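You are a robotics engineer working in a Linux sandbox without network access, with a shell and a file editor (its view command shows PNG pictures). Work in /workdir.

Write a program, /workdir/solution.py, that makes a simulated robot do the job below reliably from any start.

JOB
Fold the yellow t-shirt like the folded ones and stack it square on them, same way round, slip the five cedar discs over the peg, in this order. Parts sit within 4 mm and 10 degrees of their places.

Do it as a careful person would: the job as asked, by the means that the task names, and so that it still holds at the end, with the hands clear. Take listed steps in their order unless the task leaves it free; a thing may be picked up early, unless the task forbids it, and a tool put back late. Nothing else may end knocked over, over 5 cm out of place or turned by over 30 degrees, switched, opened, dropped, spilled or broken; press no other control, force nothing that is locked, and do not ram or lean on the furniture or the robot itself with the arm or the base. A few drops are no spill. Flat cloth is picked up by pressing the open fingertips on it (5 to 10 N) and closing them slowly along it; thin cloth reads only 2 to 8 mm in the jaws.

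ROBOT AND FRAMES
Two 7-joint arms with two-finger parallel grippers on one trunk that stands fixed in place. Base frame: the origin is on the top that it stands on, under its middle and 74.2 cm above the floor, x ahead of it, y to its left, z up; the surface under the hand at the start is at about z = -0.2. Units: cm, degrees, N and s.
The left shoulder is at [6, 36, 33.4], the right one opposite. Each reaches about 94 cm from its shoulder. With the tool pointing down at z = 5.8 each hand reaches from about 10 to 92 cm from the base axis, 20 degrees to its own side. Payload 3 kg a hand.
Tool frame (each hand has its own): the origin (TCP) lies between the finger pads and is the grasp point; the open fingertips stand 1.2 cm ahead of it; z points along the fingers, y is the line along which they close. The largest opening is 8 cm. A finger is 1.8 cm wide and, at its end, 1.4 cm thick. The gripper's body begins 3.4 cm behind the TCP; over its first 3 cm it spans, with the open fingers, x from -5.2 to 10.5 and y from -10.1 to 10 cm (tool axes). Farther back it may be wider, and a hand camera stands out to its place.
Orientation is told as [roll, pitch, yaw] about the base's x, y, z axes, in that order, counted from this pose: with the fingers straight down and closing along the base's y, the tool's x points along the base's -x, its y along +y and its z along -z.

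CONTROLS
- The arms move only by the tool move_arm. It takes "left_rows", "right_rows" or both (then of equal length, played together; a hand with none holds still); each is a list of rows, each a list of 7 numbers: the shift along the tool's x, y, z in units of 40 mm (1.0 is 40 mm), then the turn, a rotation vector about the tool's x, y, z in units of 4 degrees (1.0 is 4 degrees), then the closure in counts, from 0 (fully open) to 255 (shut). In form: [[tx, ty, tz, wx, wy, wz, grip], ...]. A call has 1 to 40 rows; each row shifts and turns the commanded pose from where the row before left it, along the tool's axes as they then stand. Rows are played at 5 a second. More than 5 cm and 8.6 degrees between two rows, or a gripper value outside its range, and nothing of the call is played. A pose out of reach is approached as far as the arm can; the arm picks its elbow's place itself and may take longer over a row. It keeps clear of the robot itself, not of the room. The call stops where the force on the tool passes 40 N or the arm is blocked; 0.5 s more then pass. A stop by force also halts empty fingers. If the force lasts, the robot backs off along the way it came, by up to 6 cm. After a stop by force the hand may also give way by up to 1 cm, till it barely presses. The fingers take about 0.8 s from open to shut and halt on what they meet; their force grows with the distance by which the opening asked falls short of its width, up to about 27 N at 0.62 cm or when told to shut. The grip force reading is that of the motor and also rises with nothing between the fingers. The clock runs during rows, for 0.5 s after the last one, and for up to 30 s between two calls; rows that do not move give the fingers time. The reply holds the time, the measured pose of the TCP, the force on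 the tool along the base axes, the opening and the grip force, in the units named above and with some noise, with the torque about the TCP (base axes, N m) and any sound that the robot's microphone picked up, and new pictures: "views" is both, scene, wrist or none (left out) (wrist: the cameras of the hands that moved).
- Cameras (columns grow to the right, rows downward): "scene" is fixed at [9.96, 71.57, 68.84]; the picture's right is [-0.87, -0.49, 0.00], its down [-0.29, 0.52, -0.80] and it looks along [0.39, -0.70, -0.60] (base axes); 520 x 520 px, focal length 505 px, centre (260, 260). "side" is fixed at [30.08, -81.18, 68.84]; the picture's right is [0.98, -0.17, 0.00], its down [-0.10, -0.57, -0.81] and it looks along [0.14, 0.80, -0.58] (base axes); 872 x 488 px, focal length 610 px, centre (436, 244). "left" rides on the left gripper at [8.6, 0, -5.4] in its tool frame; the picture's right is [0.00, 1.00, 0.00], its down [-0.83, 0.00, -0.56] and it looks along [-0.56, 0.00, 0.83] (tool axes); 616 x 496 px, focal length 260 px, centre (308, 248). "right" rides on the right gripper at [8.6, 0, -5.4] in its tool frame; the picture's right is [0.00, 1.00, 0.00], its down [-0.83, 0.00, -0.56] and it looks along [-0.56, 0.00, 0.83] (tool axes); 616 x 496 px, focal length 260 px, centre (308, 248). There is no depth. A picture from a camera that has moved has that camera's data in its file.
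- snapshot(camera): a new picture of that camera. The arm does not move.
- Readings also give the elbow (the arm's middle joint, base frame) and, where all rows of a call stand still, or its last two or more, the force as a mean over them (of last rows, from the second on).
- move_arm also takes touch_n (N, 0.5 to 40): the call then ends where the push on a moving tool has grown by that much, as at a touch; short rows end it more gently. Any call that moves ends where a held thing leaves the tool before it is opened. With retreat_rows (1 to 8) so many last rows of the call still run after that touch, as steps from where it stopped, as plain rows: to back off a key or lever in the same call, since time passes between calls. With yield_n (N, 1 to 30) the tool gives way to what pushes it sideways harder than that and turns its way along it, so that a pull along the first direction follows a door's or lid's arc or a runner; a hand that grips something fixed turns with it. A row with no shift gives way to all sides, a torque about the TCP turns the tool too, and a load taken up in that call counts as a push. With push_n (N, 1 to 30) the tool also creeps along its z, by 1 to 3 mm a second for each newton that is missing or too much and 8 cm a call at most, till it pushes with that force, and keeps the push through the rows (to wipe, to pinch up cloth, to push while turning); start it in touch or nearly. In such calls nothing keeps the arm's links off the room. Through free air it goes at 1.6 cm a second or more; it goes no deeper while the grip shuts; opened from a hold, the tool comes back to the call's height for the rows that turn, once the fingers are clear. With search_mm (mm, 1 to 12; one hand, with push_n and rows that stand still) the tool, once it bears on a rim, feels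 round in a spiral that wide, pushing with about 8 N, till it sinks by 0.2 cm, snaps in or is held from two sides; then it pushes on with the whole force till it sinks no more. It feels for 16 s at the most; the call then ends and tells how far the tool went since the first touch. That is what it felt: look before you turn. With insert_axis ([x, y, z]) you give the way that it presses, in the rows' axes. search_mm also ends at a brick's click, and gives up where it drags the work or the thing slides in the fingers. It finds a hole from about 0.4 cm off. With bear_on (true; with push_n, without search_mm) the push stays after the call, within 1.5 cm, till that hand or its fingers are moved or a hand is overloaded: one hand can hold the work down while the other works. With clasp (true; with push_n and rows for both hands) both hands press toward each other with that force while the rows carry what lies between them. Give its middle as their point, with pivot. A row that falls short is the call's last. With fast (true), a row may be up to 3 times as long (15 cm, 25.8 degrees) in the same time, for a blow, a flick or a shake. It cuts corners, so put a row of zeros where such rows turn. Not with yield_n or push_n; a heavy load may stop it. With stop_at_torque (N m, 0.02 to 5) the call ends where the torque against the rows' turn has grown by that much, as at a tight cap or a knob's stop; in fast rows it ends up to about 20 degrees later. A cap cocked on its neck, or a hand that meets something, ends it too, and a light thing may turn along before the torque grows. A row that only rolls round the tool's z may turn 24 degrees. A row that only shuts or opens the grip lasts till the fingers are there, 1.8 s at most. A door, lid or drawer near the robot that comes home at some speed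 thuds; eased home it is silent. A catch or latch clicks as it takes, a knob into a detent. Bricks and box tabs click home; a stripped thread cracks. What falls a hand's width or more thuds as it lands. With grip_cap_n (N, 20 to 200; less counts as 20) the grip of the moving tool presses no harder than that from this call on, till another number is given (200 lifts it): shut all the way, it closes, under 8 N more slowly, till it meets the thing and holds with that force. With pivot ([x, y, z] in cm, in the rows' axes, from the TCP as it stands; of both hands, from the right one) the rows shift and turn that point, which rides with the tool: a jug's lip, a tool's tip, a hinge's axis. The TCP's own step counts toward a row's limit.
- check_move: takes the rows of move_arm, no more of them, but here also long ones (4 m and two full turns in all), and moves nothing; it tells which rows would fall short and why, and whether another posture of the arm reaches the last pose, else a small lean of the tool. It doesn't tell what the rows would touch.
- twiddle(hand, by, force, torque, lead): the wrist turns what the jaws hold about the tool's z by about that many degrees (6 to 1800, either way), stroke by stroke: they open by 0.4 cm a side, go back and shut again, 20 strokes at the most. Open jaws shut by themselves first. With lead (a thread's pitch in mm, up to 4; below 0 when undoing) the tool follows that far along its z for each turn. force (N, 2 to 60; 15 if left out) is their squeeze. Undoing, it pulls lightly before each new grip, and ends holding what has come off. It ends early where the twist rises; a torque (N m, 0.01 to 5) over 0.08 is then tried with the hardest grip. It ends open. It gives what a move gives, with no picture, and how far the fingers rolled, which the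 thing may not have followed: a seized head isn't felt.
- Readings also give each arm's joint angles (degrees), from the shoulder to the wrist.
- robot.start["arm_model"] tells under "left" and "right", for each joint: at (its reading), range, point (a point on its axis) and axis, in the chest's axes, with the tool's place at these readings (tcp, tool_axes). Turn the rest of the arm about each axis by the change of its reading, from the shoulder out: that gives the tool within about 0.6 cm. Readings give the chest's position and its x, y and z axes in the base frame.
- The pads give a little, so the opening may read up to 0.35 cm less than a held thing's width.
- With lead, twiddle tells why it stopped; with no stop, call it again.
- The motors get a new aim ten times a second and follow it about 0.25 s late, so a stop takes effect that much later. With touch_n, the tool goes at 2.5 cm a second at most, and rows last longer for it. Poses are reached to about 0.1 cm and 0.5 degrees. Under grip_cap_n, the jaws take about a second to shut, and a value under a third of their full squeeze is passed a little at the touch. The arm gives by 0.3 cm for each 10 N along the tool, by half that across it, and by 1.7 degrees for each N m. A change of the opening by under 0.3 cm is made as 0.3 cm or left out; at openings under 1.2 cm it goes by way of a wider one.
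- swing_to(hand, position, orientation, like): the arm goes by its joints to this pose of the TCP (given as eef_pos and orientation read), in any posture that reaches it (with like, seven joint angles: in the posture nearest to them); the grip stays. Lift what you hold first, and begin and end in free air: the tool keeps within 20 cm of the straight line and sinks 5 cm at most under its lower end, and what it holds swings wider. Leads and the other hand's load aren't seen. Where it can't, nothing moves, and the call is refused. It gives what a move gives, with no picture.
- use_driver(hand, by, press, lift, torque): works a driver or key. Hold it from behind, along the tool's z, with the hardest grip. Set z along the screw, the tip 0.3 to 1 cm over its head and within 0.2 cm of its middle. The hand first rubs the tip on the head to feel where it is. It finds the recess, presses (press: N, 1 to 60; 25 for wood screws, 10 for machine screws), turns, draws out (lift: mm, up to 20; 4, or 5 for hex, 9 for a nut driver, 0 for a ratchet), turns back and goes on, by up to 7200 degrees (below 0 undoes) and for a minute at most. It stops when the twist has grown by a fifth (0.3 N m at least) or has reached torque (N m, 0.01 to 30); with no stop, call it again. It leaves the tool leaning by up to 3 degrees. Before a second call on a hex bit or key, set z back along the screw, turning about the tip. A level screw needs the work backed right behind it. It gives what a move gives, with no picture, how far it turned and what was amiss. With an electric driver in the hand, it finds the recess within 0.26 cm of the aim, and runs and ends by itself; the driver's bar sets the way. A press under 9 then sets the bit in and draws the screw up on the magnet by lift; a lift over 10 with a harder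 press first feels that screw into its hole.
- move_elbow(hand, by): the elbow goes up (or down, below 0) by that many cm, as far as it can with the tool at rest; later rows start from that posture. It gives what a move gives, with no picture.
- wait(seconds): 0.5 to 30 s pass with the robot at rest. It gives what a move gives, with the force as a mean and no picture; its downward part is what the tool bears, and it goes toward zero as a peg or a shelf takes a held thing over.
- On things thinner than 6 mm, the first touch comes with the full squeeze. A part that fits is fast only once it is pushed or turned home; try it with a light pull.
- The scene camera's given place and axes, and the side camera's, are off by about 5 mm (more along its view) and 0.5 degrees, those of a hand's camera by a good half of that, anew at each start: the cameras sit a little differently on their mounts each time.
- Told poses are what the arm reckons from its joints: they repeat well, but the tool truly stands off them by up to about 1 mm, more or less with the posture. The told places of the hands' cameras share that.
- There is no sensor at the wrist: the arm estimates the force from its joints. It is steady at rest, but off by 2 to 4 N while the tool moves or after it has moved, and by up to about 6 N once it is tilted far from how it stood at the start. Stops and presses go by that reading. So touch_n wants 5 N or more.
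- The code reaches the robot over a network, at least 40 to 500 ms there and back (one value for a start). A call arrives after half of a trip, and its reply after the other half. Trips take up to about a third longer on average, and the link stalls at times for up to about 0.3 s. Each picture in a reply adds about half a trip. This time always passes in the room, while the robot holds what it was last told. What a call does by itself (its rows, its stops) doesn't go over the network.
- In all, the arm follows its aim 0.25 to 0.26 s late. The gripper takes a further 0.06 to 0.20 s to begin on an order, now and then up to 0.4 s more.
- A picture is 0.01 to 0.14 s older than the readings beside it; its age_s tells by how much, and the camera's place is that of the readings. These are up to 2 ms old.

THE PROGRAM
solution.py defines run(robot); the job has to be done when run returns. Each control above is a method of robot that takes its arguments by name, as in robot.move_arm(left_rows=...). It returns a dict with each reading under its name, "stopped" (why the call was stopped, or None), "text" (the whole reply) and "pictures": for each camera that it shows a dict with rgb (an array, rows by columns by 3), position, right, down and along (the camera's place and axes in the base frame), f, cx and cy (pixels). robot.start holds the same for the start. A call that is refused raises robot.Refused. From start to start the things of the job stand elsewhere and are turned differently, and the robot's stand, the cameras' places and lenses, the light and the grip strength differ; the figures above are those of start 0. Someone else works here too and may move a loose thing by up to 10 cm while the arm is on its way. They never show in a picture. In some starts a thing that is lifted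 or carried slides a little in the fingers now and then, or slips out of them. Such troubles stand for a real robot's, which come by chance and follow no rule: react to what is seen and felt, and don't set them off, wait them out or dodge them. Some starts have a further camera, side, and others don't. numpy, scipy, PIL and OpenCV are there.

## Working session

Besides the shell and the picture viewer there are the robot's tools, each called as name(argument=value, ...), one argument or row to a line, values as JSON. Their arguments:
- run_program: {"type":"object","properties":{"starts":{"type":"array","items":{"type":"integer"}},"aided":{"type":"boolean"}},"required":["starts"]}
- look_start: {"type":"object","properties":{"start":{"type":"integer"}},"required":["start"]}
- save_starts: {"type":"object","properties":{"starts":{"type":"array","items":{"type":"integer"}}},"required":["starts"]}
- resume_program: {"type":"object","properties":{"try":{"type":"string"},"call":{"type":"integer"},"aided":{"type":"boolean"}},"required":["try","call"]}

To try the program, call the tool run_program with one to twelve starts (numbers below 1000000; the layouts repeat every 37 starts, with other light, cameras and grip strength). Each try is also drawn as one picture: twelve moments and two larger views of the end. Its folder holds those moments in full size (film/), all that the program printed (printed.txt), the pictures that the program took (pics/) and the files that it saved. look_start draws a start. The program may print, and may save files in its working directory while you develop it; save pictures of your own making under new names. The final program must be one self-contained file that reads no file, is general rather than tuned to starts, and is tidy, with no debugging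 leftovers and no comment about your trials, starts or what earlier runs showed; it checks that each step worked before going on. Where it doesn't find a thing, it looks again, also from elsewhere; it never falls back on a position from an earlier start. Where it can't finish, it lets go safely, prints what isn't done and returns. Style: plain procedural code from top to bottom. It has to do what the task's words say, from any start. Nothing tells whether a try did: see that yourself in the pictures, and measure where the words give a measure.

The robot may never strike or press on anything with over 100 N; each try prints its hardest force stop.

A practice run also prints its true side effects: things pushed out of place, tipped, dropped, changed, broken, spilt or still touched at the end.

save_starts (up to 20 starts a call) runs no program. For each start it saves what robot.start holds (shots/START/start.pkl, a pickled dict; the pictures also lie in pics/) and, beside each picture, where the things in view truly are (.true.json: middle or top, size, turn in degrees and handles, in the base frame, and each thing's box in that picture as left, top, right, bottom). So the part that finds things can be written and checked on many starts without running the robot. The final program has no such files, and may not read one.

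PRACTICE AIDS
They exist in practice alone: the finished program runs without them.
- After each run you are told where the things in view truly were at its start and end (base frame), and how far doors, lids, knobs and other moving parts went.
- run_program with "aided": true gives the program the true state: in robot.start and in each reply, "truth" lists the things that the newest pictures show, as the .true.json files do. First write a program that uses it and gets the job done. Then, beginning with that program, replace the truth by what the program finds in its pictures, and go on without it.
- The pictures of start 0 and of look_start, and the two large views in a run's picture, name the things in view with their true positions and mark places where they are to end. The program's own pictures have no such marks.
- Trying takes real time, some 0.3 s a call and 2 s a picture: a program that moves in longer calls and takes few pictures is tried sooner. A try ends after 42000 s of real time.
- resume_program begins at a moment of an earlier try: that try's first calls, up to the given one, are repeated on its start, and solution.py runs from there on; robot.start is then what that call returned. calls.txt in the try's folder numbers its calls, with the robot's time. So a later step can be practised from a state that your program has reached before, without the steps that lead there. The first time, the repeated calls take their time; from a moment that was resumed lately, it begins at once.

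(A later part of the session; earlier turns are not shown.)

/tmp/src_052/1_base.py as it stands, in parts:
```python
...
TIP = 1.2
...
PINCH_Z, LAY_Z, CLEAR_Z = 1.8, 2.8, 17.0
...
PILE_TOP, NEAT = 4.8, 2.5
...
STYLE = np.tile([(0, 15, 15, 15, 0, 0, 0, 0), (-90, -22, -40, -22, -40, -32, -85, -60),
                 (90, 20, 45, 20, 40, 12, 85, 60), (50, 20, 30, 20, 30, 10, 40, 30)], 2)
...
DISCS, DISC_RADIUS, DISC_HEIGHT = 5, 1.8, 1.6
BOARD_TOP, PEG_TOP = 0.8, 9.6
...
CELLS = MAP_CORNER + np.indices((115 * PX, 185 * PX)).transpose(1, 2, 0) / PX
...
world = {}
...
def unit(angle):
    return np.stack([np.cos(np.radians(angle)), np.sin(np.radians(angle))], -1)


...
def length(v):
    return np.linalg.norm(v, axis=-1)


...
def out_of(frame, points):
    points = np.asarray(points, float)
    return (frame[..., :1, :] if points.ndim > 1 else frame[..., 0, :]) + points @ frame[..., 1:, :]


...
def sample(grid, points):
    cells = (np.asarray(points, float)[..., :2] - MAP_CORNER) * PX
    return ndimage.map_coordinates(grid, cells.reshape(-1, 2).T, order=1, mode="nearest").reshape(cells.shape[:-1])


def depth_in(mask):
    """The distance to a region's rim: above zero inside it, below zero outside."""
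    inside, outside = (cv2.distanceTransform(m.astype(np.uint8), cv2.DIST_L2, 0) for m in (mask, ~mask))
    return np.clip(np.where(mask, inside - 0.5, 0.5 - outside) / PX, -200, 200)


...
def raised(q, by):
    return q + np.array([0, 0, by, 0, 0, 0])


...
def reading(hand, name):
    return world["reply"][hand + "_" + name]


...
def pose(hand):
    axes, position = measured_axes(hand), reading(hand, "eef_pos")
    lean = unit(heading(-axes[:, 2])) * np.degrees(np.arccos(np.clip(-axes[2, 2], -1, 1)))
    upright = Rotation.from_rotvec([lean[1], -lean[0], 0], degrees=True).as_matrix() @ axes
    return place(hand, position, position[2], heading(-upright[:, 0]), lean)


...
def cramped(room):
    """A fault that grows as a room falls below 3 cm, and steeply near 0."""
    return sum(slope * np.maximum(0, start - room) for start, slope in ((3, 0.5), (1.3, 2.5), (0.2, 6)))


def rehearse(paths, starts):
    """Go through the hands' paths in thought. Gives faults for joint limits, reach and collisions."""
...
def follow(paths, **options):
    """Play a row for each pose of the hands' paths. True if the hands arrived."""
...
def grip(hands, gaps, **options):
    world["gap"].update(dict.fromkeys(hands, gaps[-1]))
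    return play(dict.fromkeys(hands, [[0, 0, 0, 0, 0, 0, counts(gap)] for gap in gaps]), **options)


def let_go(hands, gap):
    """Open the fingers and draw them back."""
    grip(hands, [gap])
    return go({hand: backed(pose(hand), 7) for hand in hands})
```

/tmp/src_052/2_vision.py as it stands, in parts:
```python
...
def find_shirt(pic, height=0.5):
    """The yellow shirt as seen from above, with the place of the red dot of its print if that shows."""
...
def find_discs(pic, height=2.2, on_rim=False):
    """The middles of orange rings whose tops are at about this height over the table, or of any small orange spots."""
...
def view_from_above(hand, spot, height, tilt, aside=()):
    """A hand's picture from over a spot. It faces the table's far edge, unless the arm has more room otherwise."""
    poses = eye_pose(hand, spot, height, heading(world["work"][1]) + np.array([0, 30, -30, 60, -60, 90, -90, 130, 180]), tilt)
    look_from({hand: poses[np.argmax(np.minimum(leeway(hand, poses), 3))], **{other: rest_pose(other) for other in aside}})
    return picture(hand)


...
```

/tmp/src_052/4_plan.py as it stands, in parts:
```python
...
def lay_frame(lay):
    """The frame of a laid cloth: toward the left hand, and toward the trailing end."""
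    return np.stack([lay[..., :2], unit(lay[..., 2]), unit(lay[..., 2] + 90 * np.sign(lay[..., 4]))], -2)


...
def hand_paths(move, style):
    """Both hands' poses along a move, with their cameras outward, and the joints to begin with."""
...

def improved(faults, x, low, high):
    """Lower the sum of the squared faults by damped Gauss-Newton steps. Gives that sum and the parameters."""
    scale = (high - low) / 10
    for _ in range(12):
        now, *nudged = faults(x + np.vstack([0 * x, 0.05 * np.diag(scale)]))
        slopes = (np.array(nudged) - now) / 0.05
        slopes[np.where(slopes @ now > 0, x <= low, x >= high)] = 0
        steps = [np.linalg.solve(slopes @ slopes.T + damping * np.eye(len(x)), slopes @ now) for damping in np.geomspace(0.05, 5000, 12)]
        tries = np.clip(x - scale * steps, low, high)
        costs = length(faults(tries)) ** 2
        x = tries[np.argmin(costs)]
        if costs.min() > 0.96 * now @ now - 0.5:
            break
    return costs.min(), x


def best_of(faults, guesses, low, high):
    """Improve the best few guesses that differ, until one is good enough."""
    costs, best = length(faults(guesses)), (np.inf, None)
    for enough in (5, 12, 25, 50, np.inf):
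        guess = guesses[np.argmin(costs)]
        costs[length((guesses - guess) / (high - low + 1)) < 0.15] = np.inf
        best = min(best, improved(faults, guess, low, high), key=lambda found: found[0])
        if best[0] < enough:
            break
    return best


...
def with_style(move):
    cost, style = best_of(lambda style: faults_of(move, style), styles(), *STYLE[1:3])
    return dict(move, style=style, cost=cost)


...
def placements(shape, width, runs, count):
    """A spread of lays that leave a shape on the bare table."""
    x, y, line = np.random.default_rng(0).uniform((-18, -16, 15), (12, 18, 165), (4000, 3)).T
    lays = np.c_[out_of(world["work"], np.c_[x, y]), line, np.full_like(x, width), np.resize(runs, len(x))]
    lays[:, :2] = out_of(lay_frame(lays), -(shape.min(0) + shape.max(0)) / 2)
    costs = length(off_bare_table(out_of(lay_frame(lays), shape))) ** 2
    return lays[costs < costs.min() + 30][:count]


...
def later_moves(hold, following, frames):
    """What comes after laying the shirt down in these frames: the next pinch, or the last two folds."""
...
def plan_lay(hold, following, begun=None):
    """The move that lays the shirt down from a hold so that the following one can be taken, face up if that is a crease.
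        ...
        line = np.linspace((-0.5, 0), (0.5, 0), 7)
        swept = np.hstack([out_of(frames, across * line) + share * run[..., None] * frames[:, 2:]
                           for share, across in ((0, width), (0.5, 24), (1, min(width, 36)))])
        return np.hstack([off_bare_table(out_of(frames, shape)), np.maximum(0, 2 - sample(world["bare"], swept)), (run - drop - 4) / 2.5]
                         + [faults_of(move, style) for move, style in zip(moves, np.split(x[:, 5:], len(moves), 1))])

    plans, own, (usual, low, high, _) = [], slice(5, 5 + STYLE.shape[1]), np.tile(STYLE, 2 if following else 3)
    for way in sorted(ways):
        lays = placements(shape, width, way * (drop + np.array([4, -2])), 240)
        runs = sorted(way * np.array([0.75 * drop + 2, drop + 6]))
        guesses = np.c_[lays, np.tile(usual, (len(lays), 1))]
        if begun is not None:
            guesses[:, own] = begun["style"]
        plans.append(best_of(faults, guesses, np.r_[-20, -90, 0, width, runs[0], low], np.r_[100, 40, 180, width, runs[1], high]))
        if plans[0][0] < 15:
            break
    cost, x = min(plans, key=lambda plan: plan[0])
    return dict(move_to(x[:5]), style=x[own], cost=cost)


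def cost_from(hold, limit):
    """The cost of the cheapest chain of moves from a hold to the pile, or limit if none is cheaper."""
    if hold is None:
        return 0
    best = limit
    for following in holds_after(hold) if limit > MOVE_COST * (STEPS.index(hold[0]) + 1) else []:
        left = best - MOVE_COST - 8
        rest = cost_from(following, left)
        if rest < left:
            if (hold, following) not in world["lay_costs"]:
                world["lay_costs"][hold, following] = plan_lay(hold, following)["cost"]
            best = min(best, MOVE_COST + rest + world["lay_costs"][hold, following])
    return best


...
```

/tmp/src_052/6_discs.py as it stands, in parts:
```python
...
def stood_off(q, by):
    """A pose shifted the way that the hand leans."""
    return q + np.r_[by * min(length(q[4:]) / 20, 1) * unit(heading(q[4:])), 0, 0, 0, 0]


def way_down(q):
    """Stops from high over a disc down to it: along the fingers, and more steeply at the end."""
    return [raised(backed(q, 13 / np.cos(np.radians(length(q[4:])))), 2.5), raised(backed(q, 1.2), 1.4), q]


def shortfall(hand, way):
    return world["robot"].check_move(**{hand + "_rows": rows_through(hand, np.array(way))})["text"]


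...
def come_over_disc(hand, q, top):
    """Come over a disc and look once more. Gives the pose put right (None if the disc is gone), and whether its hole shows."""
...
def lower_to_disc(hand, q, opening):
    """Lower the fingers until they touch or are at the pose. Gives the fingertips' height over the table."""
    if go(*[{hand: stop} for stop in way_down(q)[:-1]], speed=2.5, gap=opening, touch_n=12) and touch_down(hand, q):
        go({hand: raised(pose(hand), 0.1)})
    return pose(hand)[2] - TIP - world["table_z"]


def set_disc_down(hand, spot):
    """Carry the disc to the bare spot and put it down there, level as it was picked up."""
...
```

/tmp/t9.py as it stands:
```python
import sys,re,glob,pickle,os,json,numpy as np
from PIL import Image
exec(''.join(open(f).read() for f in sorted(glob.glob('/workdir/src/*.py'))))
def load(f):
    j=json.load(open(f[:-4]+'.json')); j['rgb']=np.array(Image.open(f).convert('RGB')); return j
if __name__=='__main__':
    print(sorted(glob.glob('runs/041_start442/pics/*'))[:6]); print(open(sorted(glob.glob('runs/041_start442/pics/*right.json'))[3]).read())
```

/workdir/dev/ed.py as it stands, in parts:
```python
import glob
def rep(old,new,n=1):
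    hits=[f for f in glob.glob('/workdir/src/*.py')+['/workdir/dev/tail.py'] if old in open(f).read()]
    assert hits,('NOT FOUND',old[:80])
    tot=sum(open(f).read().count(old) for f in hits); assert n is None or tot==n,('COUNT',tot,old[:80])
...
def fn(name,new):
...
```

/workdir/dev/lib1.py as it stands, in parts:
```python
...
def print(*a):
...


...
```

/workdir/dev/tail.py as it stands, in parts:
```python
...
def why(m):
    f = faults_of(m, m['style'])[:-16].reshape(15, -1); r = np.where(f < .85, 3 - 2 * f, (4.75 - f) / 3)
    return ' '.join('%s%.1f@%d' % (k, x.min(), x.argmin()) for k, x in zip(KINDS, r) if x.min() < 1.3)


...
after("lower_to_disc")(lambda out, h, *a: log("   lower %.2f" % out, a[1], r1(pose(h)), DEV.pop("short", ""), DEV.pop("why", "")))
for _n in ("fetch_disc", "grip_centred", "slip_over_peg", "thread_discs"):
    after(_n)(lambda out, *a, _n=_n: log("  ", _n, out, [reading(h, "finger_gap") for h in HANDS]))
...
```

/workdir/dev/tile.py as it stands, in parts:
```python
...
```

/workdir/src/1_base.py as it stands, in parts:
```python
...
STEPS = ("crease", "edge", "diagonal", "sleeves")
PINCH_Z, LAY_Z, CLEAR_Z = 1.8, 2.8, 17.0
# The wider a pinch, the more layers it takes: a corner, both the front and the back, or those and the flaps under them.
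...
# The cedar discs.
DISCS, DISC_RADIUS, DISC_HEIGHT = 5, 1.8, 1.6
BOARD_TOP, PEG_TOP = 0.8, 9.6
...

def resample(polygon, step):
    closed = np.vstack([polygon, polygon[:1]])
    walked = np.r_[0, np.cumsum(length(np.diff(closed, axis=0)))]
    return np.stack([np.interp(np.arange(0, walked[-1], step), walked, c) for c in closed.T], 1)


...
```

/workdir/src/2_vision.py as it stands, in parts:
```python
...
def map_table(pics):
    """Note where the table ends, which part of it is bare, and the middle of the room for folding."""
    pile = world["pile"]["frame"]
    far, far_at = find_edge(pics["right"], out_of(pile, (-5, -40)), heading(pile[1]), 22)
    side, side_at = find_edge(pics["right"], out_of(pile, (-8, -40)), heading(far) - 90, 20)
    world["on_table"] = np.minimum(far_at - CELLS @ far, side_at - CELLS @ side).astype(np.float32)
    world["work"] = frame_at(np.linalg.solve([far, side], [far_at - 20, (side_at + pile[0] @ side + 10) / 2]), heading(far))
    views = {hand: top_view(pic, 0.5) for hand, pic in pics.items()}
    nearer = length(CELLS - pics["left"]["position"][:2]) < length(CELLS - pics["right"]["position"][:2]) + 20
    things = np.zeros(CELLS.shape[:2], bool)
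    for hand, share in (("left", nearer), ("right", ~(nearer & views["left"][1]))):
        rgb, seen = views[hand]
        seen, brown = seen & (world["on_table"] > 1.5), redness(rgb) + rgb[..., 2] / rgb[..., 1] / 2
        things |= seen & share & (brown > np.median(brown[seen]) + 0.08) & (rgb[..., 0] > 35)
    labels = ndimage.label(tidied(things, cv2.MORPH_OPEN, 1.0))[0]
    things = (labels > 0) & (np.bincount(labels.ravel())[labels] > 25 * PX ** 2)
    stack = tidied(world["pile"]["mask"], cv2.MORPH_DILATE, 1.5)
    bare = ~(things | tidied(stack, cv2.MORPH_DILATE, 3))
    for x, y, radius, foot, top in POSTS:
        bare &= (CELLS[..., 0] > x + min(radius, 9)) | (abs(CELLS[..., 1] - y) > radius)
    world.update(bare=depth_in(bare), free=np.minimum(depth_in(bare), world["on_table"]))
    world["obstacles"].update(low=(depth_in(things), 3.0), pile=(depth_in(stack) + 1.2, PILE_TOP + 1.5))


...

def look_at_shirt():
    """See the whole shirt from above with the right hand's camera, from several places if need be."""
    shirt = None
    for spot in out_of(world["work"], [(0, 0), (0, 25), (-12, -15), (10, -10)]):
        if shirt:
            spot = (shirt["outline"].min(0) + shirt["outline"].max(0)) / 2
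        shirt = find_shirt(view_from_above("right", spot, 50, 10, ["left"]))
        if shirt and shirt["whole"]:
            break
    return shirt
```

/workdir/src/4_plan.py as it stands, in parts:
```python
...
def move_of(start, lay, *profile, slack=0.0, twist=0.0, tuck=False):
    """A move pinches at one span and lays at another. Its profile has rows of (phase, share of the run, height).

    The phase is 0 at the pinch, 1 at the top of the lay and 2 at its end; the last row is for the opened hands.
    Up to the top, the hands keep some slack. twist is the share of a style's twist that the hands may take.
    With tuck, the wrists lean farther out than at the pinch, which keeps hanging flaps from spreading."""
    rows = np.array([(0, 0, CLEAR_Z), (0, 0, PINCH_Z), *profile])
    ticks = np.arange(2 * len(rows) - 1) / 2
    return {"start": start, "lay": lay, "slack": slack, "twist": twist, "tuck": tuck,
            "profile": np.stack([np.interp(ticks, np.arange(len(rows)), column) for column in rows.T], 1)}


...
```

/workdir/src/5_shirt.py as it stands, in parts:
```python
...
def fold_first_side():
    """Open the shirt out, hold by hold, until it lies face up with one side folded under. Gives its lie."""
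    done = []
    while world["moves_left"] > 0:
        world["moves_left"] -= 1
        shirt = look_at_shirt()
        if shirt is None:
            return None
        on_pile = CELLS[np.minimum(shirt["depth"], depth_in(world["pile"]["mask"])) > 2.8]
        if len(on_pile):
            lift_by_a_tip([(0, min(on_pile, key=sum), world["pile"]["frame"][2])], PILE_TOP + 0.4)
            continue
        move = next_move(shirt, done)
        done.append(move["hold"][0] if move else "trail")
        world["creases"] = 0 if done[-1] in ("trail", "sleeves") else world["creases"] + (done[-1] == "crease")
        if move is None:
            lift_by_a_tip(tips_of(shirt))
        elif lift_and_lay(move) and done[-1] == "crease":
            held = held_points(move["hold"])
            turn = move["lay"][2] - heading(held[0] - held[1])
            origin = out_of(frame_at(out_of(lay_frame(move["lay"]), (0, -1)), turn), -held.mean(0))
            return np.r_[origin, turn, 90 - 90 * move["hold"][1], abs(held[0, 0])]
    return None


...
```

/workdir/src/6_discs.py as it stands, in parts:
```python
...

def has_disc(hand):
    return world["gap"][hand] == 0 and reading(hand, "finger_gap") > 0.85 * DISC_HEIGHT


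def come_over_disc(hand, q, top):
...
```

```bash
cd /workdir && cat > /tmp/e1.py <<'E'
exec(open('/workdir/dev/ed.py').read())
fn('faults_of','''
def finger_room(q):
    """By how many cm poses keep the fingers on the bare table or above it, and off the discs and the pile."""
    height = q[..., 2] - world["table_z"]
    fingers = [q[..., :2] + aside * unit(q[..., 3] + 90) for aside in (-2.9, 0, 2.9)]
    footing = np.minimum(sample(world["bare"], fingers), sample(world["on_table"], fingers) + 1)
    return np.min([np.maximum(footing, np.interp(height, (PINCH_Z, LAY_Z, PILE_TOP + LAY_Z), (-2, 0.9, 3))),
                   np.maximum(1.5 + sample(world["off_discs"], fingers), 1.5 * (height - LAY_Z)),
                   np.maximum(1.5 - sample(world["obstacles"]["pile"][0], fingers), 3 * (height - PILE_TOP - PINCH_Z))], (0, 1))


def faults_of(move, style):
    paths, joints = hand_paths(move, style)
    room = finger_room(np.concatenate(list(paths.values()), -2))
    odd = np.broadcast_to((style - STYLE[0]) / STYLE[3], room.shape[:-1] + STYLE[0].shape)
    return np.concatenate([rehearse(paths, joints), cramped(room), odd], -1)
''')
fn('look_at_shirt','''
def look_at_shirt():
    """See the whole shirt from above with the right hand's camera, from several places if need be. Note the discs beside it."""
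    shirt = None
    for spot in out_of(world["work"], [(0, 0), (0, 25), (-12, -15), (10, -10)]):
        if shirt:
            spot = (shirt["outline"].min(0) + shirt["outline"].max(0)) / 2
        pic = view_from_above("right", spot, 50, 10, ["left"])
        shirt = find_shirt(pic)
        for disc in find_discs(pic) if shirt else []:
            if sample(shirt["depth"], disc) < 0:
                world["off_discs"] = np.minimum(world["off_discs"], length(CELLS - disc) - DISC_RADIUS)
        if shirt and shirt["whole"]:
            break
    return shirt
''')
rep('''    world.update(bare=depth_in(bare), free=np.minimum(depth_in(bare), world["on_table"]))''',
    '''    world.update(bare=depth_in(bare), free=np.minimum(depth_in(bare), world["on_table"]), off_discs=np.full(bare.shape, 9.0))''')
fn('go','''
def resampled(rows, marks, ticks):
    return np.stack([np.interp(ticks, marks, column) for column in np.transpose(rows)], 1)


def go(*stops, speed=22.0, turn=38.0, gap=None, **options):
    """Move through stops, each a dict of a pose for every moving hand. True if the hands arrived.

    Close over the table they sink slowly. Where an arm falls short on the way, it cuts that corner."""
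    marks, fine = np.arange(len(stops) + 1), np.linspace(0, len(stops), 30 * len(stops) + 1)
    ways = np.array([resampled([pose(hand)] + [stop[hand] for stop in stops], marks, fine) for hand in stops[0]])
    if gap is not None:
        world["gap"].update(dict.fromkeys(stops[0], gap))
    steps, sunk = np.diff(ways, axis=1), -np.diff(np.minimum(ways[..., 2], world["table_z"] + SLOW_Z))
    seconds = np.max([length(steps[..., :3]) / speed, length(steps[..., 3:]) / turn, sunk / 2.5], (0, 1))
    due = np.r_[0, np.cumsum(5 * seconds + 1e-8)]
    ticks = np.linspace(0, due[-1], int(np.ceil(due[-1])) + 1)[1:]
    paths = {hand: resampled(way, due, ticks) for hand, way in zip(stops[0], ways)}
    for _ in range(3):
        if follow(paths, **options):
            return True
        off = sum(length((path - pose(hand)) / (1, 1, 1, 2, 2, 2)) for hand, path in paths.items())
        if world["reply"]["stopped"] or len(off) == 1:
            break
        paths = {hand: path[min(np.argmin(off) + 2, len(off) - 1):] for hand, path in paths.items()}
    return False
''')
rep('''def resampled(rows, marks, ticks):
    return np.stack([np.interp(ticks, marks, column) for column in np.transpose(rows)], 1)


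''','')
rep('resampled(','interpolated(',2)
fn('resample','''
def interpolated(rows, marks, ticks):
    return np.stack([np.interp(ticks, marks, column) for column in np.transpose(rows)], 1)


def resample(polygon, step):
    closed = np.vstack([polygon, polygon[:1]])
    walked = np.r_[0, np.cumsum(length(np.diff(closed, axis=0)))]
    return interpolated(closed, walked, np.arange(0, walked[-1], step))
''')
rep('''    ticks = np.arange(2 * len(rows) - 1) / 2
    return {"start": start, "lay": lay, "slack": slack, "twist": twist, "tuck": tuck,
            "profile": np.stack([np.interp(ticks, np.arange(len(rows)), column) for column in rows.T], 1)}''',
'''    return {"start": start, "lay": lay, "slack": slack, "twist": twist, "tuck": tuck,
            "profile": interpolated(rows, np.arange(len(rows)), np.arange(2 * len(rows) - 1) / 2)}''')
rep("PINCH_Z, LAY_Z, CLEAR_Z = 1.8, 2.8, 17.0","PINCH_Z, LAY_Z, SLOW_Z, CLEAR_Z = 1.8, 2.8, 4.4, 17.0")
fn('has_disc','''
def has_disc(hand):
    return world["gap"][hand] == 0 and 0.85 * DISC_HEIGHT < reading(hand, "finger_gap") < WIDEST_DISC
''')
rep("DISCS, DISC_RADIUS, DISC_HEIGHT = 5, 1.8, 1.6","DISCS, DISC_RADIUS, DISC_HEIGHT, WIDEST_DISC = 5, 1.8, 1.6, 4.2")
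fn('fetch_disc','''
def close_on_disc(hand):
    """Shut the fingers. If they meet something wider than a disc, that is the board under it, and they take hold above that."""
    grip([hand], [4.5, 0, 0])
    if reading(hand, "finger_gap") > WIDEST_DISC:
        grip([hand], [reading(hand, "finger_gap") + 0.6] * 2)
        go({hand: raised(pose(hand), world["table_z"] + BOARD_TOP + 0.5 + TIP - pose(hand)[2])}, speed=2, touch_n=9)
        grip([hand], [4.5, 0, 0])
    return has_disc(hand)


def fetch_disc(hand, q, spot):
    """Pick a disc up and bring it to the bare spot. Close to the robot, the fingers take it with their front edges."""
    q = come_over_disc(hand, q, 2.2)[0]
    for short in [] if q is None else np.arange(0, 1.7, 0.15):
        if "fall short" not in shortfall(hand, way_down(stood_off(q, short))):
            if lower_to_disc(hand, stood_off(q, short), 5.2) < 1.8 and close_on_disc(hand):
                return set_disc_down(hand, spot)
            let_go([hand], max(5.2, reading(hand, "finger_gap") + 0.6))
            break
    return False
''')
E
python3 /tmp/e1.py && cat > /tmp/t52.py <<'E'
exec(open('/tmp/t9.py').read().split("if __name__")[0])
import time
W={}
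for f in sorted(glob.glob('runs/04[0-6]_start*/world.pkl')+glob.glob('runs/05[02]_start*/world.pkl')):
    if '045_start462' not in f: W[int(re.search(r'start(\d+)',f).group(1))%37]=f
KINDS = ['Llim', 'Lreach', 'Lpole', 'Lself', 'Lbent', 'Lhand', 'Rlim', 'Rreach', 'Rpole', 'Rself', 'Rbent', 'Rhand', 'arms', 'Ltip', 'Rtip']
def why(m,style):
    f=faults_of(m,style)[:-16].reshape(15,-1); r=np.where(f<.85,3-2*f,np.where(f<4.15,(4.75-f)/3,(5.95-f)/9))
    return '[%d] '%(f**2).sum()+' '.join('%s%.1f@%d'%(k,x.min(),x.argmin()) for k,x in zip(KINDS,r) if x.min()<0.85)
def loadw(f):
    world.update(pickle.load(open(f,'rb')),lay_costs={},missed=0,tried=[],creases=0); world['off_discs']=np.full(CELLS.shape[:2],9.)
    pic=pickle.load(open(f[:-9]+'o03.pkl','rb'))[0]; sh=find_shirt(pic)
    for d in find_discs(pic):
        if sample(sh['depth'],d)<0: world['off_discs']=np.minimum(world['off_discs'],length(CELLS-d)-DISC_RADIUS)
if __name__=='__main__':
  for k in (sorted(W)[int(sys.argv[2])::2] if sys.argv[1]=='all' else map(int,sys.argv[1:])):
    loadw(W[k])
    P=[(plan_lay(("crease",s,w),None),("crease",s,w)) for s in (1,-1) for w in (1,-1)]
    m,h=min(P,key=lambda p:p[0]['cost']); L=[with_style(x) for x in later_moves(h,None,lay_frame(m['lay']))]
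    print(k,world['pile']['frame'][0].round().tolist(),[int(p[0]['cost']) for p in P],m['lay'].round().tolist(),why(m,m['style']),*[why(x,x['style']) for x in L],flush=True)
E
export OMP_NUM_THREADS=1 OPENBLAS_NUM_THREADS=1; (timeout 560 python3 /tmp/t52.py all 0 > /tmp/a0.txt 2>&1 &  timeout 560 python3 /tmp/t52.py all 1 > /tmp/a1.txt 2>&1; wait); sort -n /tmp/a0.txt /tmp/a1.txt | sed 's/\.0//g' | cut -c1-190
```

```text
0 [55, 22] [2, 3, 1, 7] [44, -24, 120, 40, -36] [0]  [0]  [0] 
1 [51, 6] [136, 82, 83, 9] [51, -30, 97, 40, 33] [1]  [0]  [2] 
2 [42, 14] [19, 10, 45, 5] [53, -28, 103, 40, 35] [0]  [0]  [1] 
3 [47, 7] [70, 42, 456, 6] [52, -36, 89, 40, 35] [0]  [0]  [4] 
4 [52, 13] [32, 36, 59, 9] [51, -30, 96, 40, 34] [4]  [0]  [2] 
5 [55, 20] [13, 16, 29, 10] [50, -20, 108, 40, 33] [4]  [0]  [1] 
6 [41, -0] [377, 505, 1299, 20] [51, -35, 88, 40, 34] [1]  [1]  [7] 
7 [52, 24] [7, 5, 10, 2] [53, -23, 105, 40, 35] [0]  [0]  [1] 
8 [51, 18] [5, 7, 26, 9] [58, -18, 111, 40, 34] [0]  [0]  [1] 
9 [58, 26] [1, 5, 4, 4] [57, -13, 117, 40, 36] [0]  [0]  [0] 
10 [53, 5] [47, 81, 36, 7] [53, -31, 99, 40, 35] [0]  [0]  [1] 
11 [53, 25] [2, 11, 2, 5] [43, -22, 110, 40, -36] [0]  [0]  [0] 
12 [43, 15] [15, 10, 50, 4] [54, -27, 106, 40, 35] [0]  [0]  [1] 
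13 [48, 18] [7, 10, 23, 4] [51, -25, 104, 40, 34] [0]  [0]  [1] 
14 [40, -6] [16701, 391, 175035, 100] [47, -41, 76, 40, 30] [21] Llim0.6@8 [6]  [37] Llim0.2@2 arms0.2@4
15 [52, 5] [188, 65, 104, 10] [49, -31, 94, 41, 32] [1]  [0]  [2] 
16 [48, -1] [92, 32, 258, 17] [49, -35, 92, 40, 32] [0]  [1]  [7] 
17 [35, 22] [516, 620, 432, 942] [41, -30, 172, 40, -38] [9] arms0.8@6 [5]  [73] Llim0.4@13 Rreach-0@3 Rbent0.7@2
18 [52, 10] [89, 34, 140, 3] [52, -34, 92, 40, 35] [0]  [0]  [2] 
19 [52, 16] [13, 8, 6, 6] [47, -35, 157, 40, -32] [0]  [0]  [0] 
20 [42, 11] [16, 6, 38, 4] [52, -33, 94, 40, 35] [0]  [0]  [1] 
21 [41, 10] [20, 15, 46, 4] [54, -32, 94, 40, 35] [0]  [0]  [2] 
22 [50, 5] [40, 18, 83, 5] [53, -31, 96, 40, 35] [0]  [0]  [1] 
23 [52, 8] [16, 48, 61, 8] [57, -32, 93, 40, 37] [0]  [0]  [3] 
24 [52, -10] [157, 1105, 593, 199] [51, -29, 142, 40, 27] [25] Lhand0.6@6 arms0.8@2 [7]  [15] Llim0.8@2 arms0.8@3
25 [50, 18] [6, 2, 15, 4] [34, -29, 104, 40, -36] [0]  [0]  [1] 
26 [58, -4] [63, 802, 411, 30] [52, -36, 88, 40, 36] [5]  [0]  [5] 
27 [52, 14] [27, 6, 21, 3] [53, -30, 99, 40, 34] [0]  [0]  [1] 
28 [44, -3] [10558, 163, 1496, 24] [51, -36, 88, 40, 34] [7]  [1]  [5] 
29 [48, 23] [4, 15, 4, 4] [57, -19, 114, 40, 36] [0]  [0]  [1] 
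30 [50, 12] [29, 7, 14, 5] [52, -35, 90, 40, 35] [0]  [0]  [3] 
31 [51, 9] [36, 26, 65, 5] [51, -34, 91, 40, 33] [0]  [0]  [1] 
32 [56, 0] [17, 12, 45, 12] [35, -33, 89, 40, -36] [1]  [1]  [4] 
33 [55, 27] [1, 2, 3, 2] [60, -16, 117, 40, 36] [0]  [0]  [0] 
34 [51, 21] [3, 2, 6, 5] [36, -29, 103, 40, -36] [0]  [0]  [1] 
35 [54, 13] [12, 3, 8, 48] [37, -34, 94, 40, -36] [0]  [0]  [1] 
36 [53, 9] [24, 6, 21, 7] [35, -33, 113, 40, -35] [0]  [0]  [2] 
```

```bash
cd /workdir && python3 dev/lg.py 052 498 495 496 | cut -c1-170; python3 dev/tile.py fin 6 300 $(for s in 492 493 495 496 498 505 507 509 510 519 522 523; do echo "$(ls runs/052_start$s/final*.png | tail -1)@0,0,300,340"; done); python3 dev/tile.py a498 3 470 runs/052_start498/o{03,04,05,06,07,08}.png
```

```text
== 498 
o03 e1.30/0 sleeves+1L c1 (117>113) r-33 
o04 e0.30/0 diagonal+1L c5 (139>129) r-33 Ltip0.9@14 
o05 e0.19/-1 edge-1L c0 (86>109) r-42 
o06 CUT 
o07 e0.49/1 edge+1L c1 (101>89) r41 
o08 e0.25/1 crease-1L c34 (89>176) r-36 
o09 fold c1 (177>177) r15 
o10 STRIP True [17.5, 44.9] widths [17.0, 17.4, 17.0, 16.6, 16.9] dot [0.1, 10.0] fold c35 (87>123) r20 Llim0.3@13 arms1.2@4 {l:joint 4 at its end (1 } 
o11 FINAL fault 1.7 at [-0.8, 0.4] 9.5 size [22.2, 21.1] fill 0.86 None None
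== 495 
o03 e1.31/0 sleeves+1L c4 (69>81) r-33 
o04 e0.39/1 edge-1R c69 (134>82) r31 Ltip0.7@2 Rtip0.9@14 
o05 e0.41/1 edge+1R c282 (88>80) r-35 Lhand-0.2@2 Rlim0.3@16 Rreach0.5@2 Rself0.3@1 Rbent-2.2@2 
o06 e0.52/1 crease-1R c71 (76>82) r31 Ltip0.9@14 Rtip0.9@14 
o07 fold c8 (82>82) r-15 
o08 STRIP True [17.0, 45.8] widths [16.5, 16.1, 16.0, 16.1, 15.7] dot [-1.1, 10.4] fold c14 (171>77) r21 arms0.5@4 REF 
o09 FINAL fault 1.5 at [-0.8, 0.2] 2.5 size [23.3, 19.8] fill 0.86 None None
== 496 
o03 e1.35/0 sleeves+1L c3 (91>88) r-33 
o04 e0.34/1 edge-1R c11 (128>82) r37 Rtip0.9@14 
o05 e0.26/1 crease+1R c65 (83>81) r-35 Rlim0.5@16 
o06 fold_second_side None 
o07 e0.34/1 crease-1R c11 (79>93) r32 Lhand1.3@14 
o08 fold c1 (94>94) r-14 
o09 STRIP True [16.5, 44.5] widths [16.2, 15.9, 15.7, 16.1, 15.9] dot [-0.6, 10.6] fold c4 (184>76) r20 arms1.1@4 
o10 FINAL fault 2.4 at [-0.5, -1.0] 1.0 size [22.6, 17.4] fill 0.88 None None 
o11 CUT 
o13 sleeves+1L c1 (86>96) r-33 
o14 e0.75/0 sleeves+1L c3 (123>102) r-33 
o15 e0.98/0 
o16 e0.99/0 sleeves+1L c1 (101>100) r-33 
o17 e0.89/0 sleeves+1L c2 (103>101) r-33 
o18 e0.83/0 
o19 e1.36/0 sleeves+1L c1 (90>94) r-33 
o20 e0.68/0 edge+1L c20 (70>88) r36 Rbent1.1@2 Rtip0.9@14 
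o21 e0.27/-1 diagonal-1R c0 (102>108) r-33 
o22 e0.23/0 diagonal-1R c2 (118>84) r-33 
o23 e0.27/1 edge-1R c11 (130>81) r37 Rtip0.9@14 
o24 e0.83/1 crease-1R c12 (74>85) r33 
o25 fold_second_side None 
o26 e0.29/0 diagonal+1R c13 (71>111) r-33 Rbent0.6@2 
o27 e0.98/1 sleeves+1L c1 (128>101) r-33 
o28 e1.02/0 sleeves+1L c3 (96>102) r-33 
o29 e0.91/0 
o30 sleeves+1L c1 (98>98) r-33 
o31 e0.66/-1 edge+1R c11 (85>93) r-41 Llim1.3@8 Rbent1.3@2 
o32 e1.24/0 sleeves+1L c11 (95>78) r33 Rbent0.9@2 
o33 e1.51/0 sleeves+1L c2 (81>89) r-33 
o34 e0.63/-1 diagonal+1R c1 (88>103) r-33 
o35 e0.98/-1 sleeves+1L c3 (64>87) r-33 
o36 e0.37/0 diagonal-1R c1 (55>100) r-32 
o37 e0.92/0 sleeves+1L c1 (100>90) r-33 
o38 e0.67/0 edge+1R c7 (132>100) r-41 
o39 e0.89/1 sleeves+1L c5 (87>113) r-33 Rbent1.3@2 
o40 e0.30/1 edge+1R c9 (87>100) r-41 
o41 e0.22/1 crease-1R c10 (100>93) r33 Rtip1.3@14 
o42 fold c1 (93>93) r-14 
o43 STRIP True [17.6, 44.0] widths [17.4, 17.0, 17.4, 17.2, 16.6] dot [-1.7, 10.4] fold c4 (183>76) r20 arms1.1@4 
o44 FINAL fault 1.6 at [-0.2, 0.5] -4.0 size [22.6, 19.5] fill 0.85 None None fetch_disc False [7.96, 5.56] {stopped in row 1 (right hand): the force on the to} fetch_dis
```

View /workdir/view/fin.jpg

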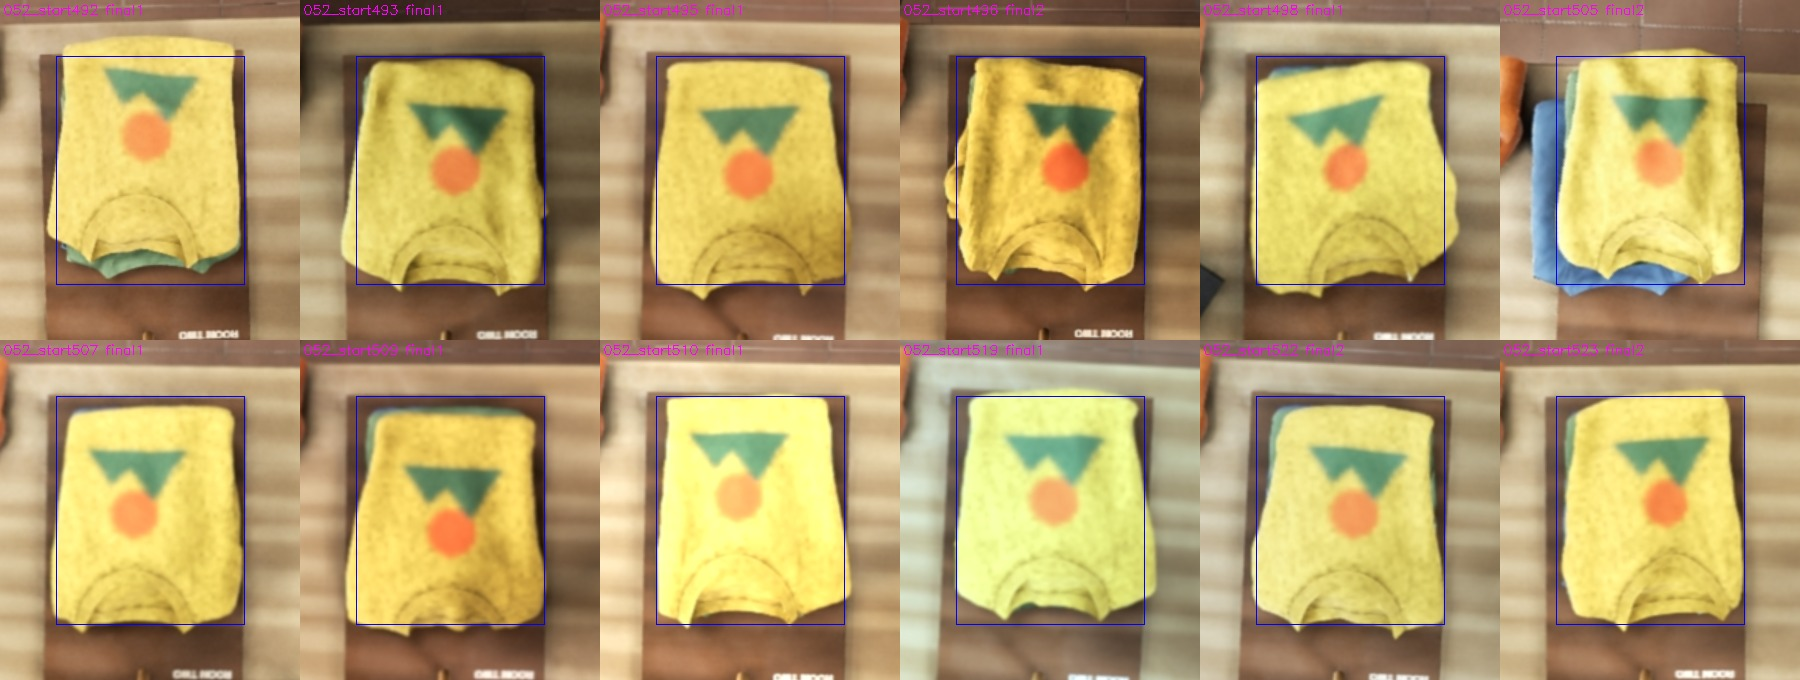

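View /workdir/view/a498.jpg

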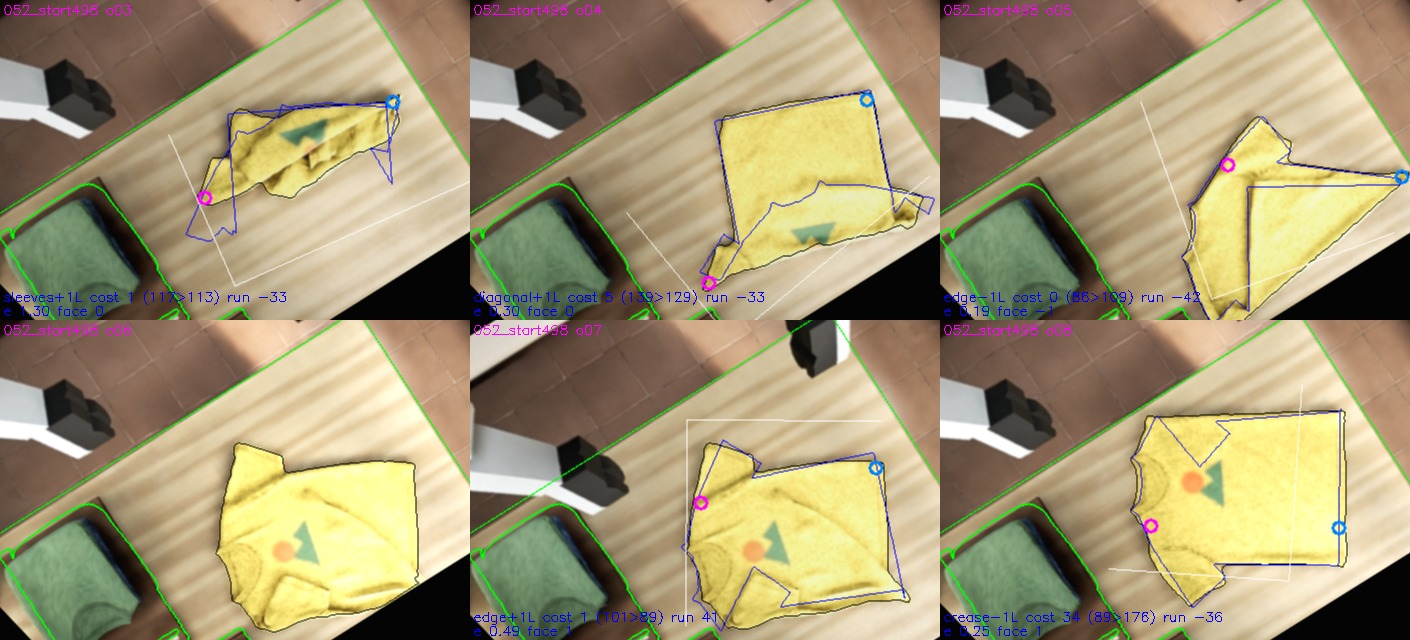

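```bash
cd /workdir && cat > /tmp/t53.py <<'E'
exec(open('/tmp/t52.py').read().split("if __name__=='__main__':\n  for k")[0])
newf=faults_of
s=open('/tmp/src_052/4_plan.py').read(); exec(s[s.index('def faults_of'):s.index('def improved')]); oldf=faults_of
for f in sys.argv[1:]:
  for faults_of in (oldf,newf):
    loadw(glob.glob('runs/0*_start%s/world.pkl'%f)[-1])
    P=[(plan_lay(("crease",s,w),None),("crease",s,w)) for s in (1,-1) for w in (1,-1)]
    m,h=min(P,key=lambda p:p[0]['cost']); L=[with_style(x) for x in later_moves(h,None,lay_frame(m['lay']))]
    print(f,world['pile']['frame'][0].round().tolist(),[int(p[0]['cost']) for p in P],m['lay'].round().tolist(),why(m,m['style']),*[why(x,x['style']) for x in L],flush=True)
E
export OMP_NUM_THREADS=1 OPENBLAS_NUM_THREADS=1; (python3 /tmp/t53.py 498 461 > /tmp/a0.txt 2>&1 & python3 /tmp/t53.py 505 468 > /tmp/a1.txt 2>&1; wait); cat /tmp/a0.txt /tmp/a1.txt | sed 's/\.0//g'| cut -c1-200; awk '/FINAL fault 1.6/{f=1} f' runs/052_start496/log.txt | grep -B7 -A1 "fetch_disc False" | cut -c1-210 | head -40; grep -B4 -A3 "limit at 53" runs/052_start523/log.txt | cut -c1-220
```

```text
498 [35, 22] [518, 620, 432, 942] [41, -30, 172, 40, -38] [9] arms0.8@6 [5]  [73] Llim0.4@13 Rreach-0@3 Rbent0.7@2
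498 [35, 22] [516, 620, 432, 942] [41, -30, 172, 40, -38] [9] arms0.8@6 [5]  [73] Llim0.4@13 Rreach-0@3 Rbent0.7@2
461 [41, 1] [6778, 1135, 72305, 42] [50, -36, 86, 40, 31] [5]  [1]  [15] arms0.4@4
461 [41, 1] [6000, 1249, 72305, 42] [50, -36, 86, 40, 31] [5]  [1]  [15] arms0.4@4
505 [52, -10] [207, 5667, 593, 155] [48, -40, 81, 40, 33] [21] Lhand0.3@6 [11] Lhand0.7@2 [53] Llim0.2@2 arms0.2@4
505 [52, -10] [157, 1105, 593, 199] [51, -29, 142, 40, 27] [25] Lhand0.6@6 arms0.8@2 [7]  [15] Llim0.8@2 arms0.8@3
468 [52, -9] [142, 17638, 452, 184] [51, -28, 144, 40, 26] [28] arms0.4@2 [7]  [4] 
468 [52, -9] [142, 108, 767, 210] [32, -38, 77, 40, -33] [6]  [3]  [73] Llim0.8@2 arms-0.1@4
[2004.2 9942]    slip_over_peg True [7.96, 5.56]
[2009.6 9947]    find_peg [33.28, 10.1, 9.24]
[2009.6 9947]    discs [[23.1, 6.8], [26.3, 19.7], [24.7, 13.2], [18.2, 0.4], [33.2, 9.9]] err []
[2009.6 9947] plan_grasp ('right', [18.3, 0.3, 1.2, 0.0, 0.0, 0.0], 2.8)  
[2013.6 9951]    discs [[23.1, 6.8], [18.0, 0.4], [24.7, 13.2], [26.2, 19.4]] err []
[2023.9 9960]    touch True z 1.98 [17.97, 0.41] [1.0, 0.2, 2.4] 5.56
[2024.8 9962]    lower 0.89 5.6 [17.9, 0.4, 1.7, 0.0, 0.0, 0.2]  
[2029.4 9966]    fetch_disc False [7.96, 5.56]
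[2034.0 9970]    discs [[22.9, 6.8], [12.8, 6.8], [25.9, 19.6], [24.4, 13.2], [33.1, 9.9]] err []
--
[2246.1 10225] plan_grasp ('right', [26.4, 19.5, 1.2, 0.0, 0.0, 0.0], 3.1)  
[2249.6 10228]    discs [[26.5, 19.6]] err []
[2260.2 10238]    touch True z 2.02 [26.51, 19.69] [-0.9, -0.2, 1.2] 5.6
[2260.9 10240]    remark: ['stopped in row 1 (right hand): the force on the tool passed its limit at 40 N (the readings are from after the stop)'] [7.96, 5.6] [[-97, -39, -3, 151, -2, 68, 1], [70, 38, 0, 115, 0
[2260.9 10240]    GO FAILED {'right': ([26.5, 19.7, 1.8, -0.0, -0.1, 0.1], [26.5, 19.7, 1.7, -0.0, -0.1, 0.1], 2.8, [15.0, -11.5, 53.1])}
[2260.9 10240]    lower 0.82 5.6 [26.5, 19.7, 1.7, -0.0, -0.1, 0.1]  
[2261.8 10241]    remark: ['stopped in row 1 (right hand): the force on the tool passed its limit at 40 N (the readings are from after the stop)'] [7.96, 5.32] [[-97, -39, -3, 151, -2, 68, 1], [70, 38, 0, 115, 
[2265.9 10246]    fetch_disc False [7.96, 5.56]
[2269.6 10250]    discs [[25.9, 19.6]] err []
[616.8 4811]    fit 1.30 face 1
[616.8 4813]  MOVE sleeves+1L cost 12 (104>108) run -33 Rbent0.7@2 [-4, 6, 15, 10, 1, -1, 14, 9, -40, 20, 13, 19, 0, -4, 1, -17]
[637.4 4929]    closed [0.27, 0.27]
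[637.4 4929]    pinch True [('left', 0.27, 43.7, 1.2, 9.4), ('right', 0.27, 43.2, 1.8, 7.3)]
[638.2 4946]    remark: ['stopped in row 1 (left hand): the force on the tool passed its limit at 53 N (the readings are from after the stop)'] [0.27, 0.27] [[73, 25, -4, 152, -6, -3, 15], [23, 21, -42, 159, 64, 35, -187
[638.2 4946]    GO FAILED {'left': ([50.1, 6.6, 32.8, -48.0, -11.3, 11.0], [20.0, -3.8, 1.0, -61.4, -3.2, 5.5], 20.0, [12.4, 16.2, 58.6]), 'right': ([64.4, -35.5, 32.8, 93.3, 0.8, -13.5], [31.5, -47.6, 1.6, 105.8, 5.4, -
[641.1 4985]    give_up_hold None
[652.6 5001] look o17 area 534 whole None
```

```bash
cd /workdir && grep -h "   pinch " runs/04[1256]_*/log.txt runs/05[02]_*/log.txt | grep -oE "'(left|right)', [0-9.]+" | awk '{print $2}' | sort -n | tail -12 | tr '\n' ' '; echo; cat > /tmp/t54.py <<'E'
exec(open('/tmp/t52.py').read().split("if __name__=='__main__':\n  for k")[0])
S=open('/workdir/src/4_plan.py').read()
def cut(a,b): return S[S.index('def '+a):S.index('def '+b)]
V={'base':[],
   'more':[('(5, 12, 25, 50, np.inf)','(5, 12, 25, 30, 40, 50, 60, 80, 100, 150, 200, np.inf)')],
   'more+wide':[('(5, 12, 25, 50, np.inf)','(5, 12, 25, 30, 40, 50, 60, 80, 100, 150, 200, np.inf)'),('(-18, -16, 15), (12, 18, 165), (4000, 3)','(-18, -16, 0), (12, 22, 190), (6000, 3)'),('np.r_[-20, -90, 0, width','np.r_[-20, -90, -15, width'),('np.r_[100, 40, 180, width','np.r_[100, 40, 205, width'),('costs.min() + 30][:count]','costs.min() + 80][:count]'),('np.array([4, -2])), 240)','np.array([4, -2])), 400)')],
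   }
for f in sys.argv[1:]:
  for name,reps in V.items():
    s=cut('improved','cost_from')
    for a,b in reps:
        assert a in s,a; s=s.replace(a,b)
    exec(s); loadw(glob.glob('runs/0*_start%s/world.pkl'%f)[-1]); t=time.time()
    P=[(plan_lay(("crease",s,w),None),("crease",s,w)) for s in (1,-1) for w in (1,-1)]
    m,h=min(P,key=lambda p:p[0]['cost'])
    print(f,name,[int(p[0]['cost']) for p in P],m['lay'].round().tolist(),'%.0fs'%(time.time()-t),flush=True)
E
export OMP_NUM_THREADS=1 OPENBLAS_NUM_THREADS=1; (timeout 570 python3 /tmp/t54.py 498 495 509 > /tmp/a0.txt 2>&1 & timeout 570 python3 /tmp/t54.py 505 468 507 > /tmp/a1.txt 2>&1; wait); cat /tmp/a0.txt /tmp/a1.txt | sed 's/\.0//g'| cut -c1-200; grep -h "survey True" runs/04[1256]_*/log.txt runs/05[02]_*/log.txt | sed -E 's/.*z [-0-9.]+ \[([-0-9]+)\.[0-9], ([-0-9]+)\.[0-9]\] ([-0-9]+).*/\3:(\1,\2)/' | sort -n | tr '\n' ' '
```

```text
6.98 6.98 6.99 6.99 7.0 7.0 7.0 7.0 7.0 7.0 7.89 7.92 
498 base [516, 620, 432, 942] [41, -30, 172, 40, -38] 30s
498 more [516, 620, 59, 883] [42, -22, 119, 40, -36] 65s
498 more+wide [46, 623, 257, 229] [52, -8, 126, 40, 35] 63s
495 base [16701, 391, 175035, 100] [47, -41, 76, 40, 30] 24s
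495 more [16701, 391, 175035, 100] [47, -41, 76, 40, 30] 49s
495 more+wide [2315, 688, 184369, 128] [47, -39, 83, 40, 31] 48s
509 base [10558, 163, 1496, 24] [51, -36, 88, 40, 34] 21s
509 more [10558, 135, 1496, 24] [51, -36, 88, 40, 34] 44s
509 more+wide [7468, 129, 1052, 28] [50, -38, 84, 40, 32] 45s
505 base [157, 1105, 593, 199] [51, -29, 142, 40, 27] 23s
505 more [157, 1105, 593, 199] [51, -29, 142, 40, 27] 45s
505 more+wide [128, 1615, 564, 3027] [50, -29, 146, 40, 26] 48s
468 base [142, 108, 767, 210] [32, -38, 77, 40, -33] 21s
468 more [142, 108, 767, 210] [32, -38, 77, 40, -33] 44s
468 more+wide [1526, 1499, 617, 527] [45, -44, 70, 40, 31] 50s
507 base [63, 802, 411, 30] [52, -36, 88, 40, 36] 21s
507 more [63, 802, 411, 30] [52, -36, 88, 40, 36] 34s
507 more+wide [693, 89, 66, 22] [50, -38, 82, 40, 33] 37s
-30:(56,13) -29:(56,13) -14:(39,-6) -14:(49,16) -14:(52,-9) -14:(52,-9) -14:(52,4) -14:(55,20) -13:(51,-9) -13:(51,5) -13:(52,-9) -13:(55,20) -12:(39,-6) -12:(39,-6) -12:(52,13) -12:(54,2) -11:(41,0) -11:(52,12) -10:(44,-3) -10:(44,-3) -10:(50,6) -9:(50,6) -9:(52,10) -9:(52,10) -9:(57,-4) -8:(50,6) -8:(51,8) -8:(57,-3) -6:(46,7) -5:(57,25) -4:(39,-2) -4:(42,2) -3:(41,-0) -3:(50,4) -3:(51,-0) -3:(52,13) -2:(41,0) -2:(43,5) -2:(56,0) -1:(47,-0) -1:(52,24) -1:(53,9) -1:(53,9) 0:(52,5) 3:(50,17) 3:(50,17) 4:(43,15) 4:(48,18) 4:(50,18) 6:(42,15) 6:(54,20) 6:(55,27) 7:(50,11) 7:(55,21) 8:(41,13) 8:(52,16) 9:(41,10) 9:(41,11) 9:(41,13) 9:(51,8) 10:(41,10) 10:(52,24) 11:(51,22) 11:(51,22) 11:(53,24) 12:(53,13) 15:(43,24) 15:(50,21) 16:(47,23) 31:(32,23) 31:(32,23) 34:(34,21) 
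```

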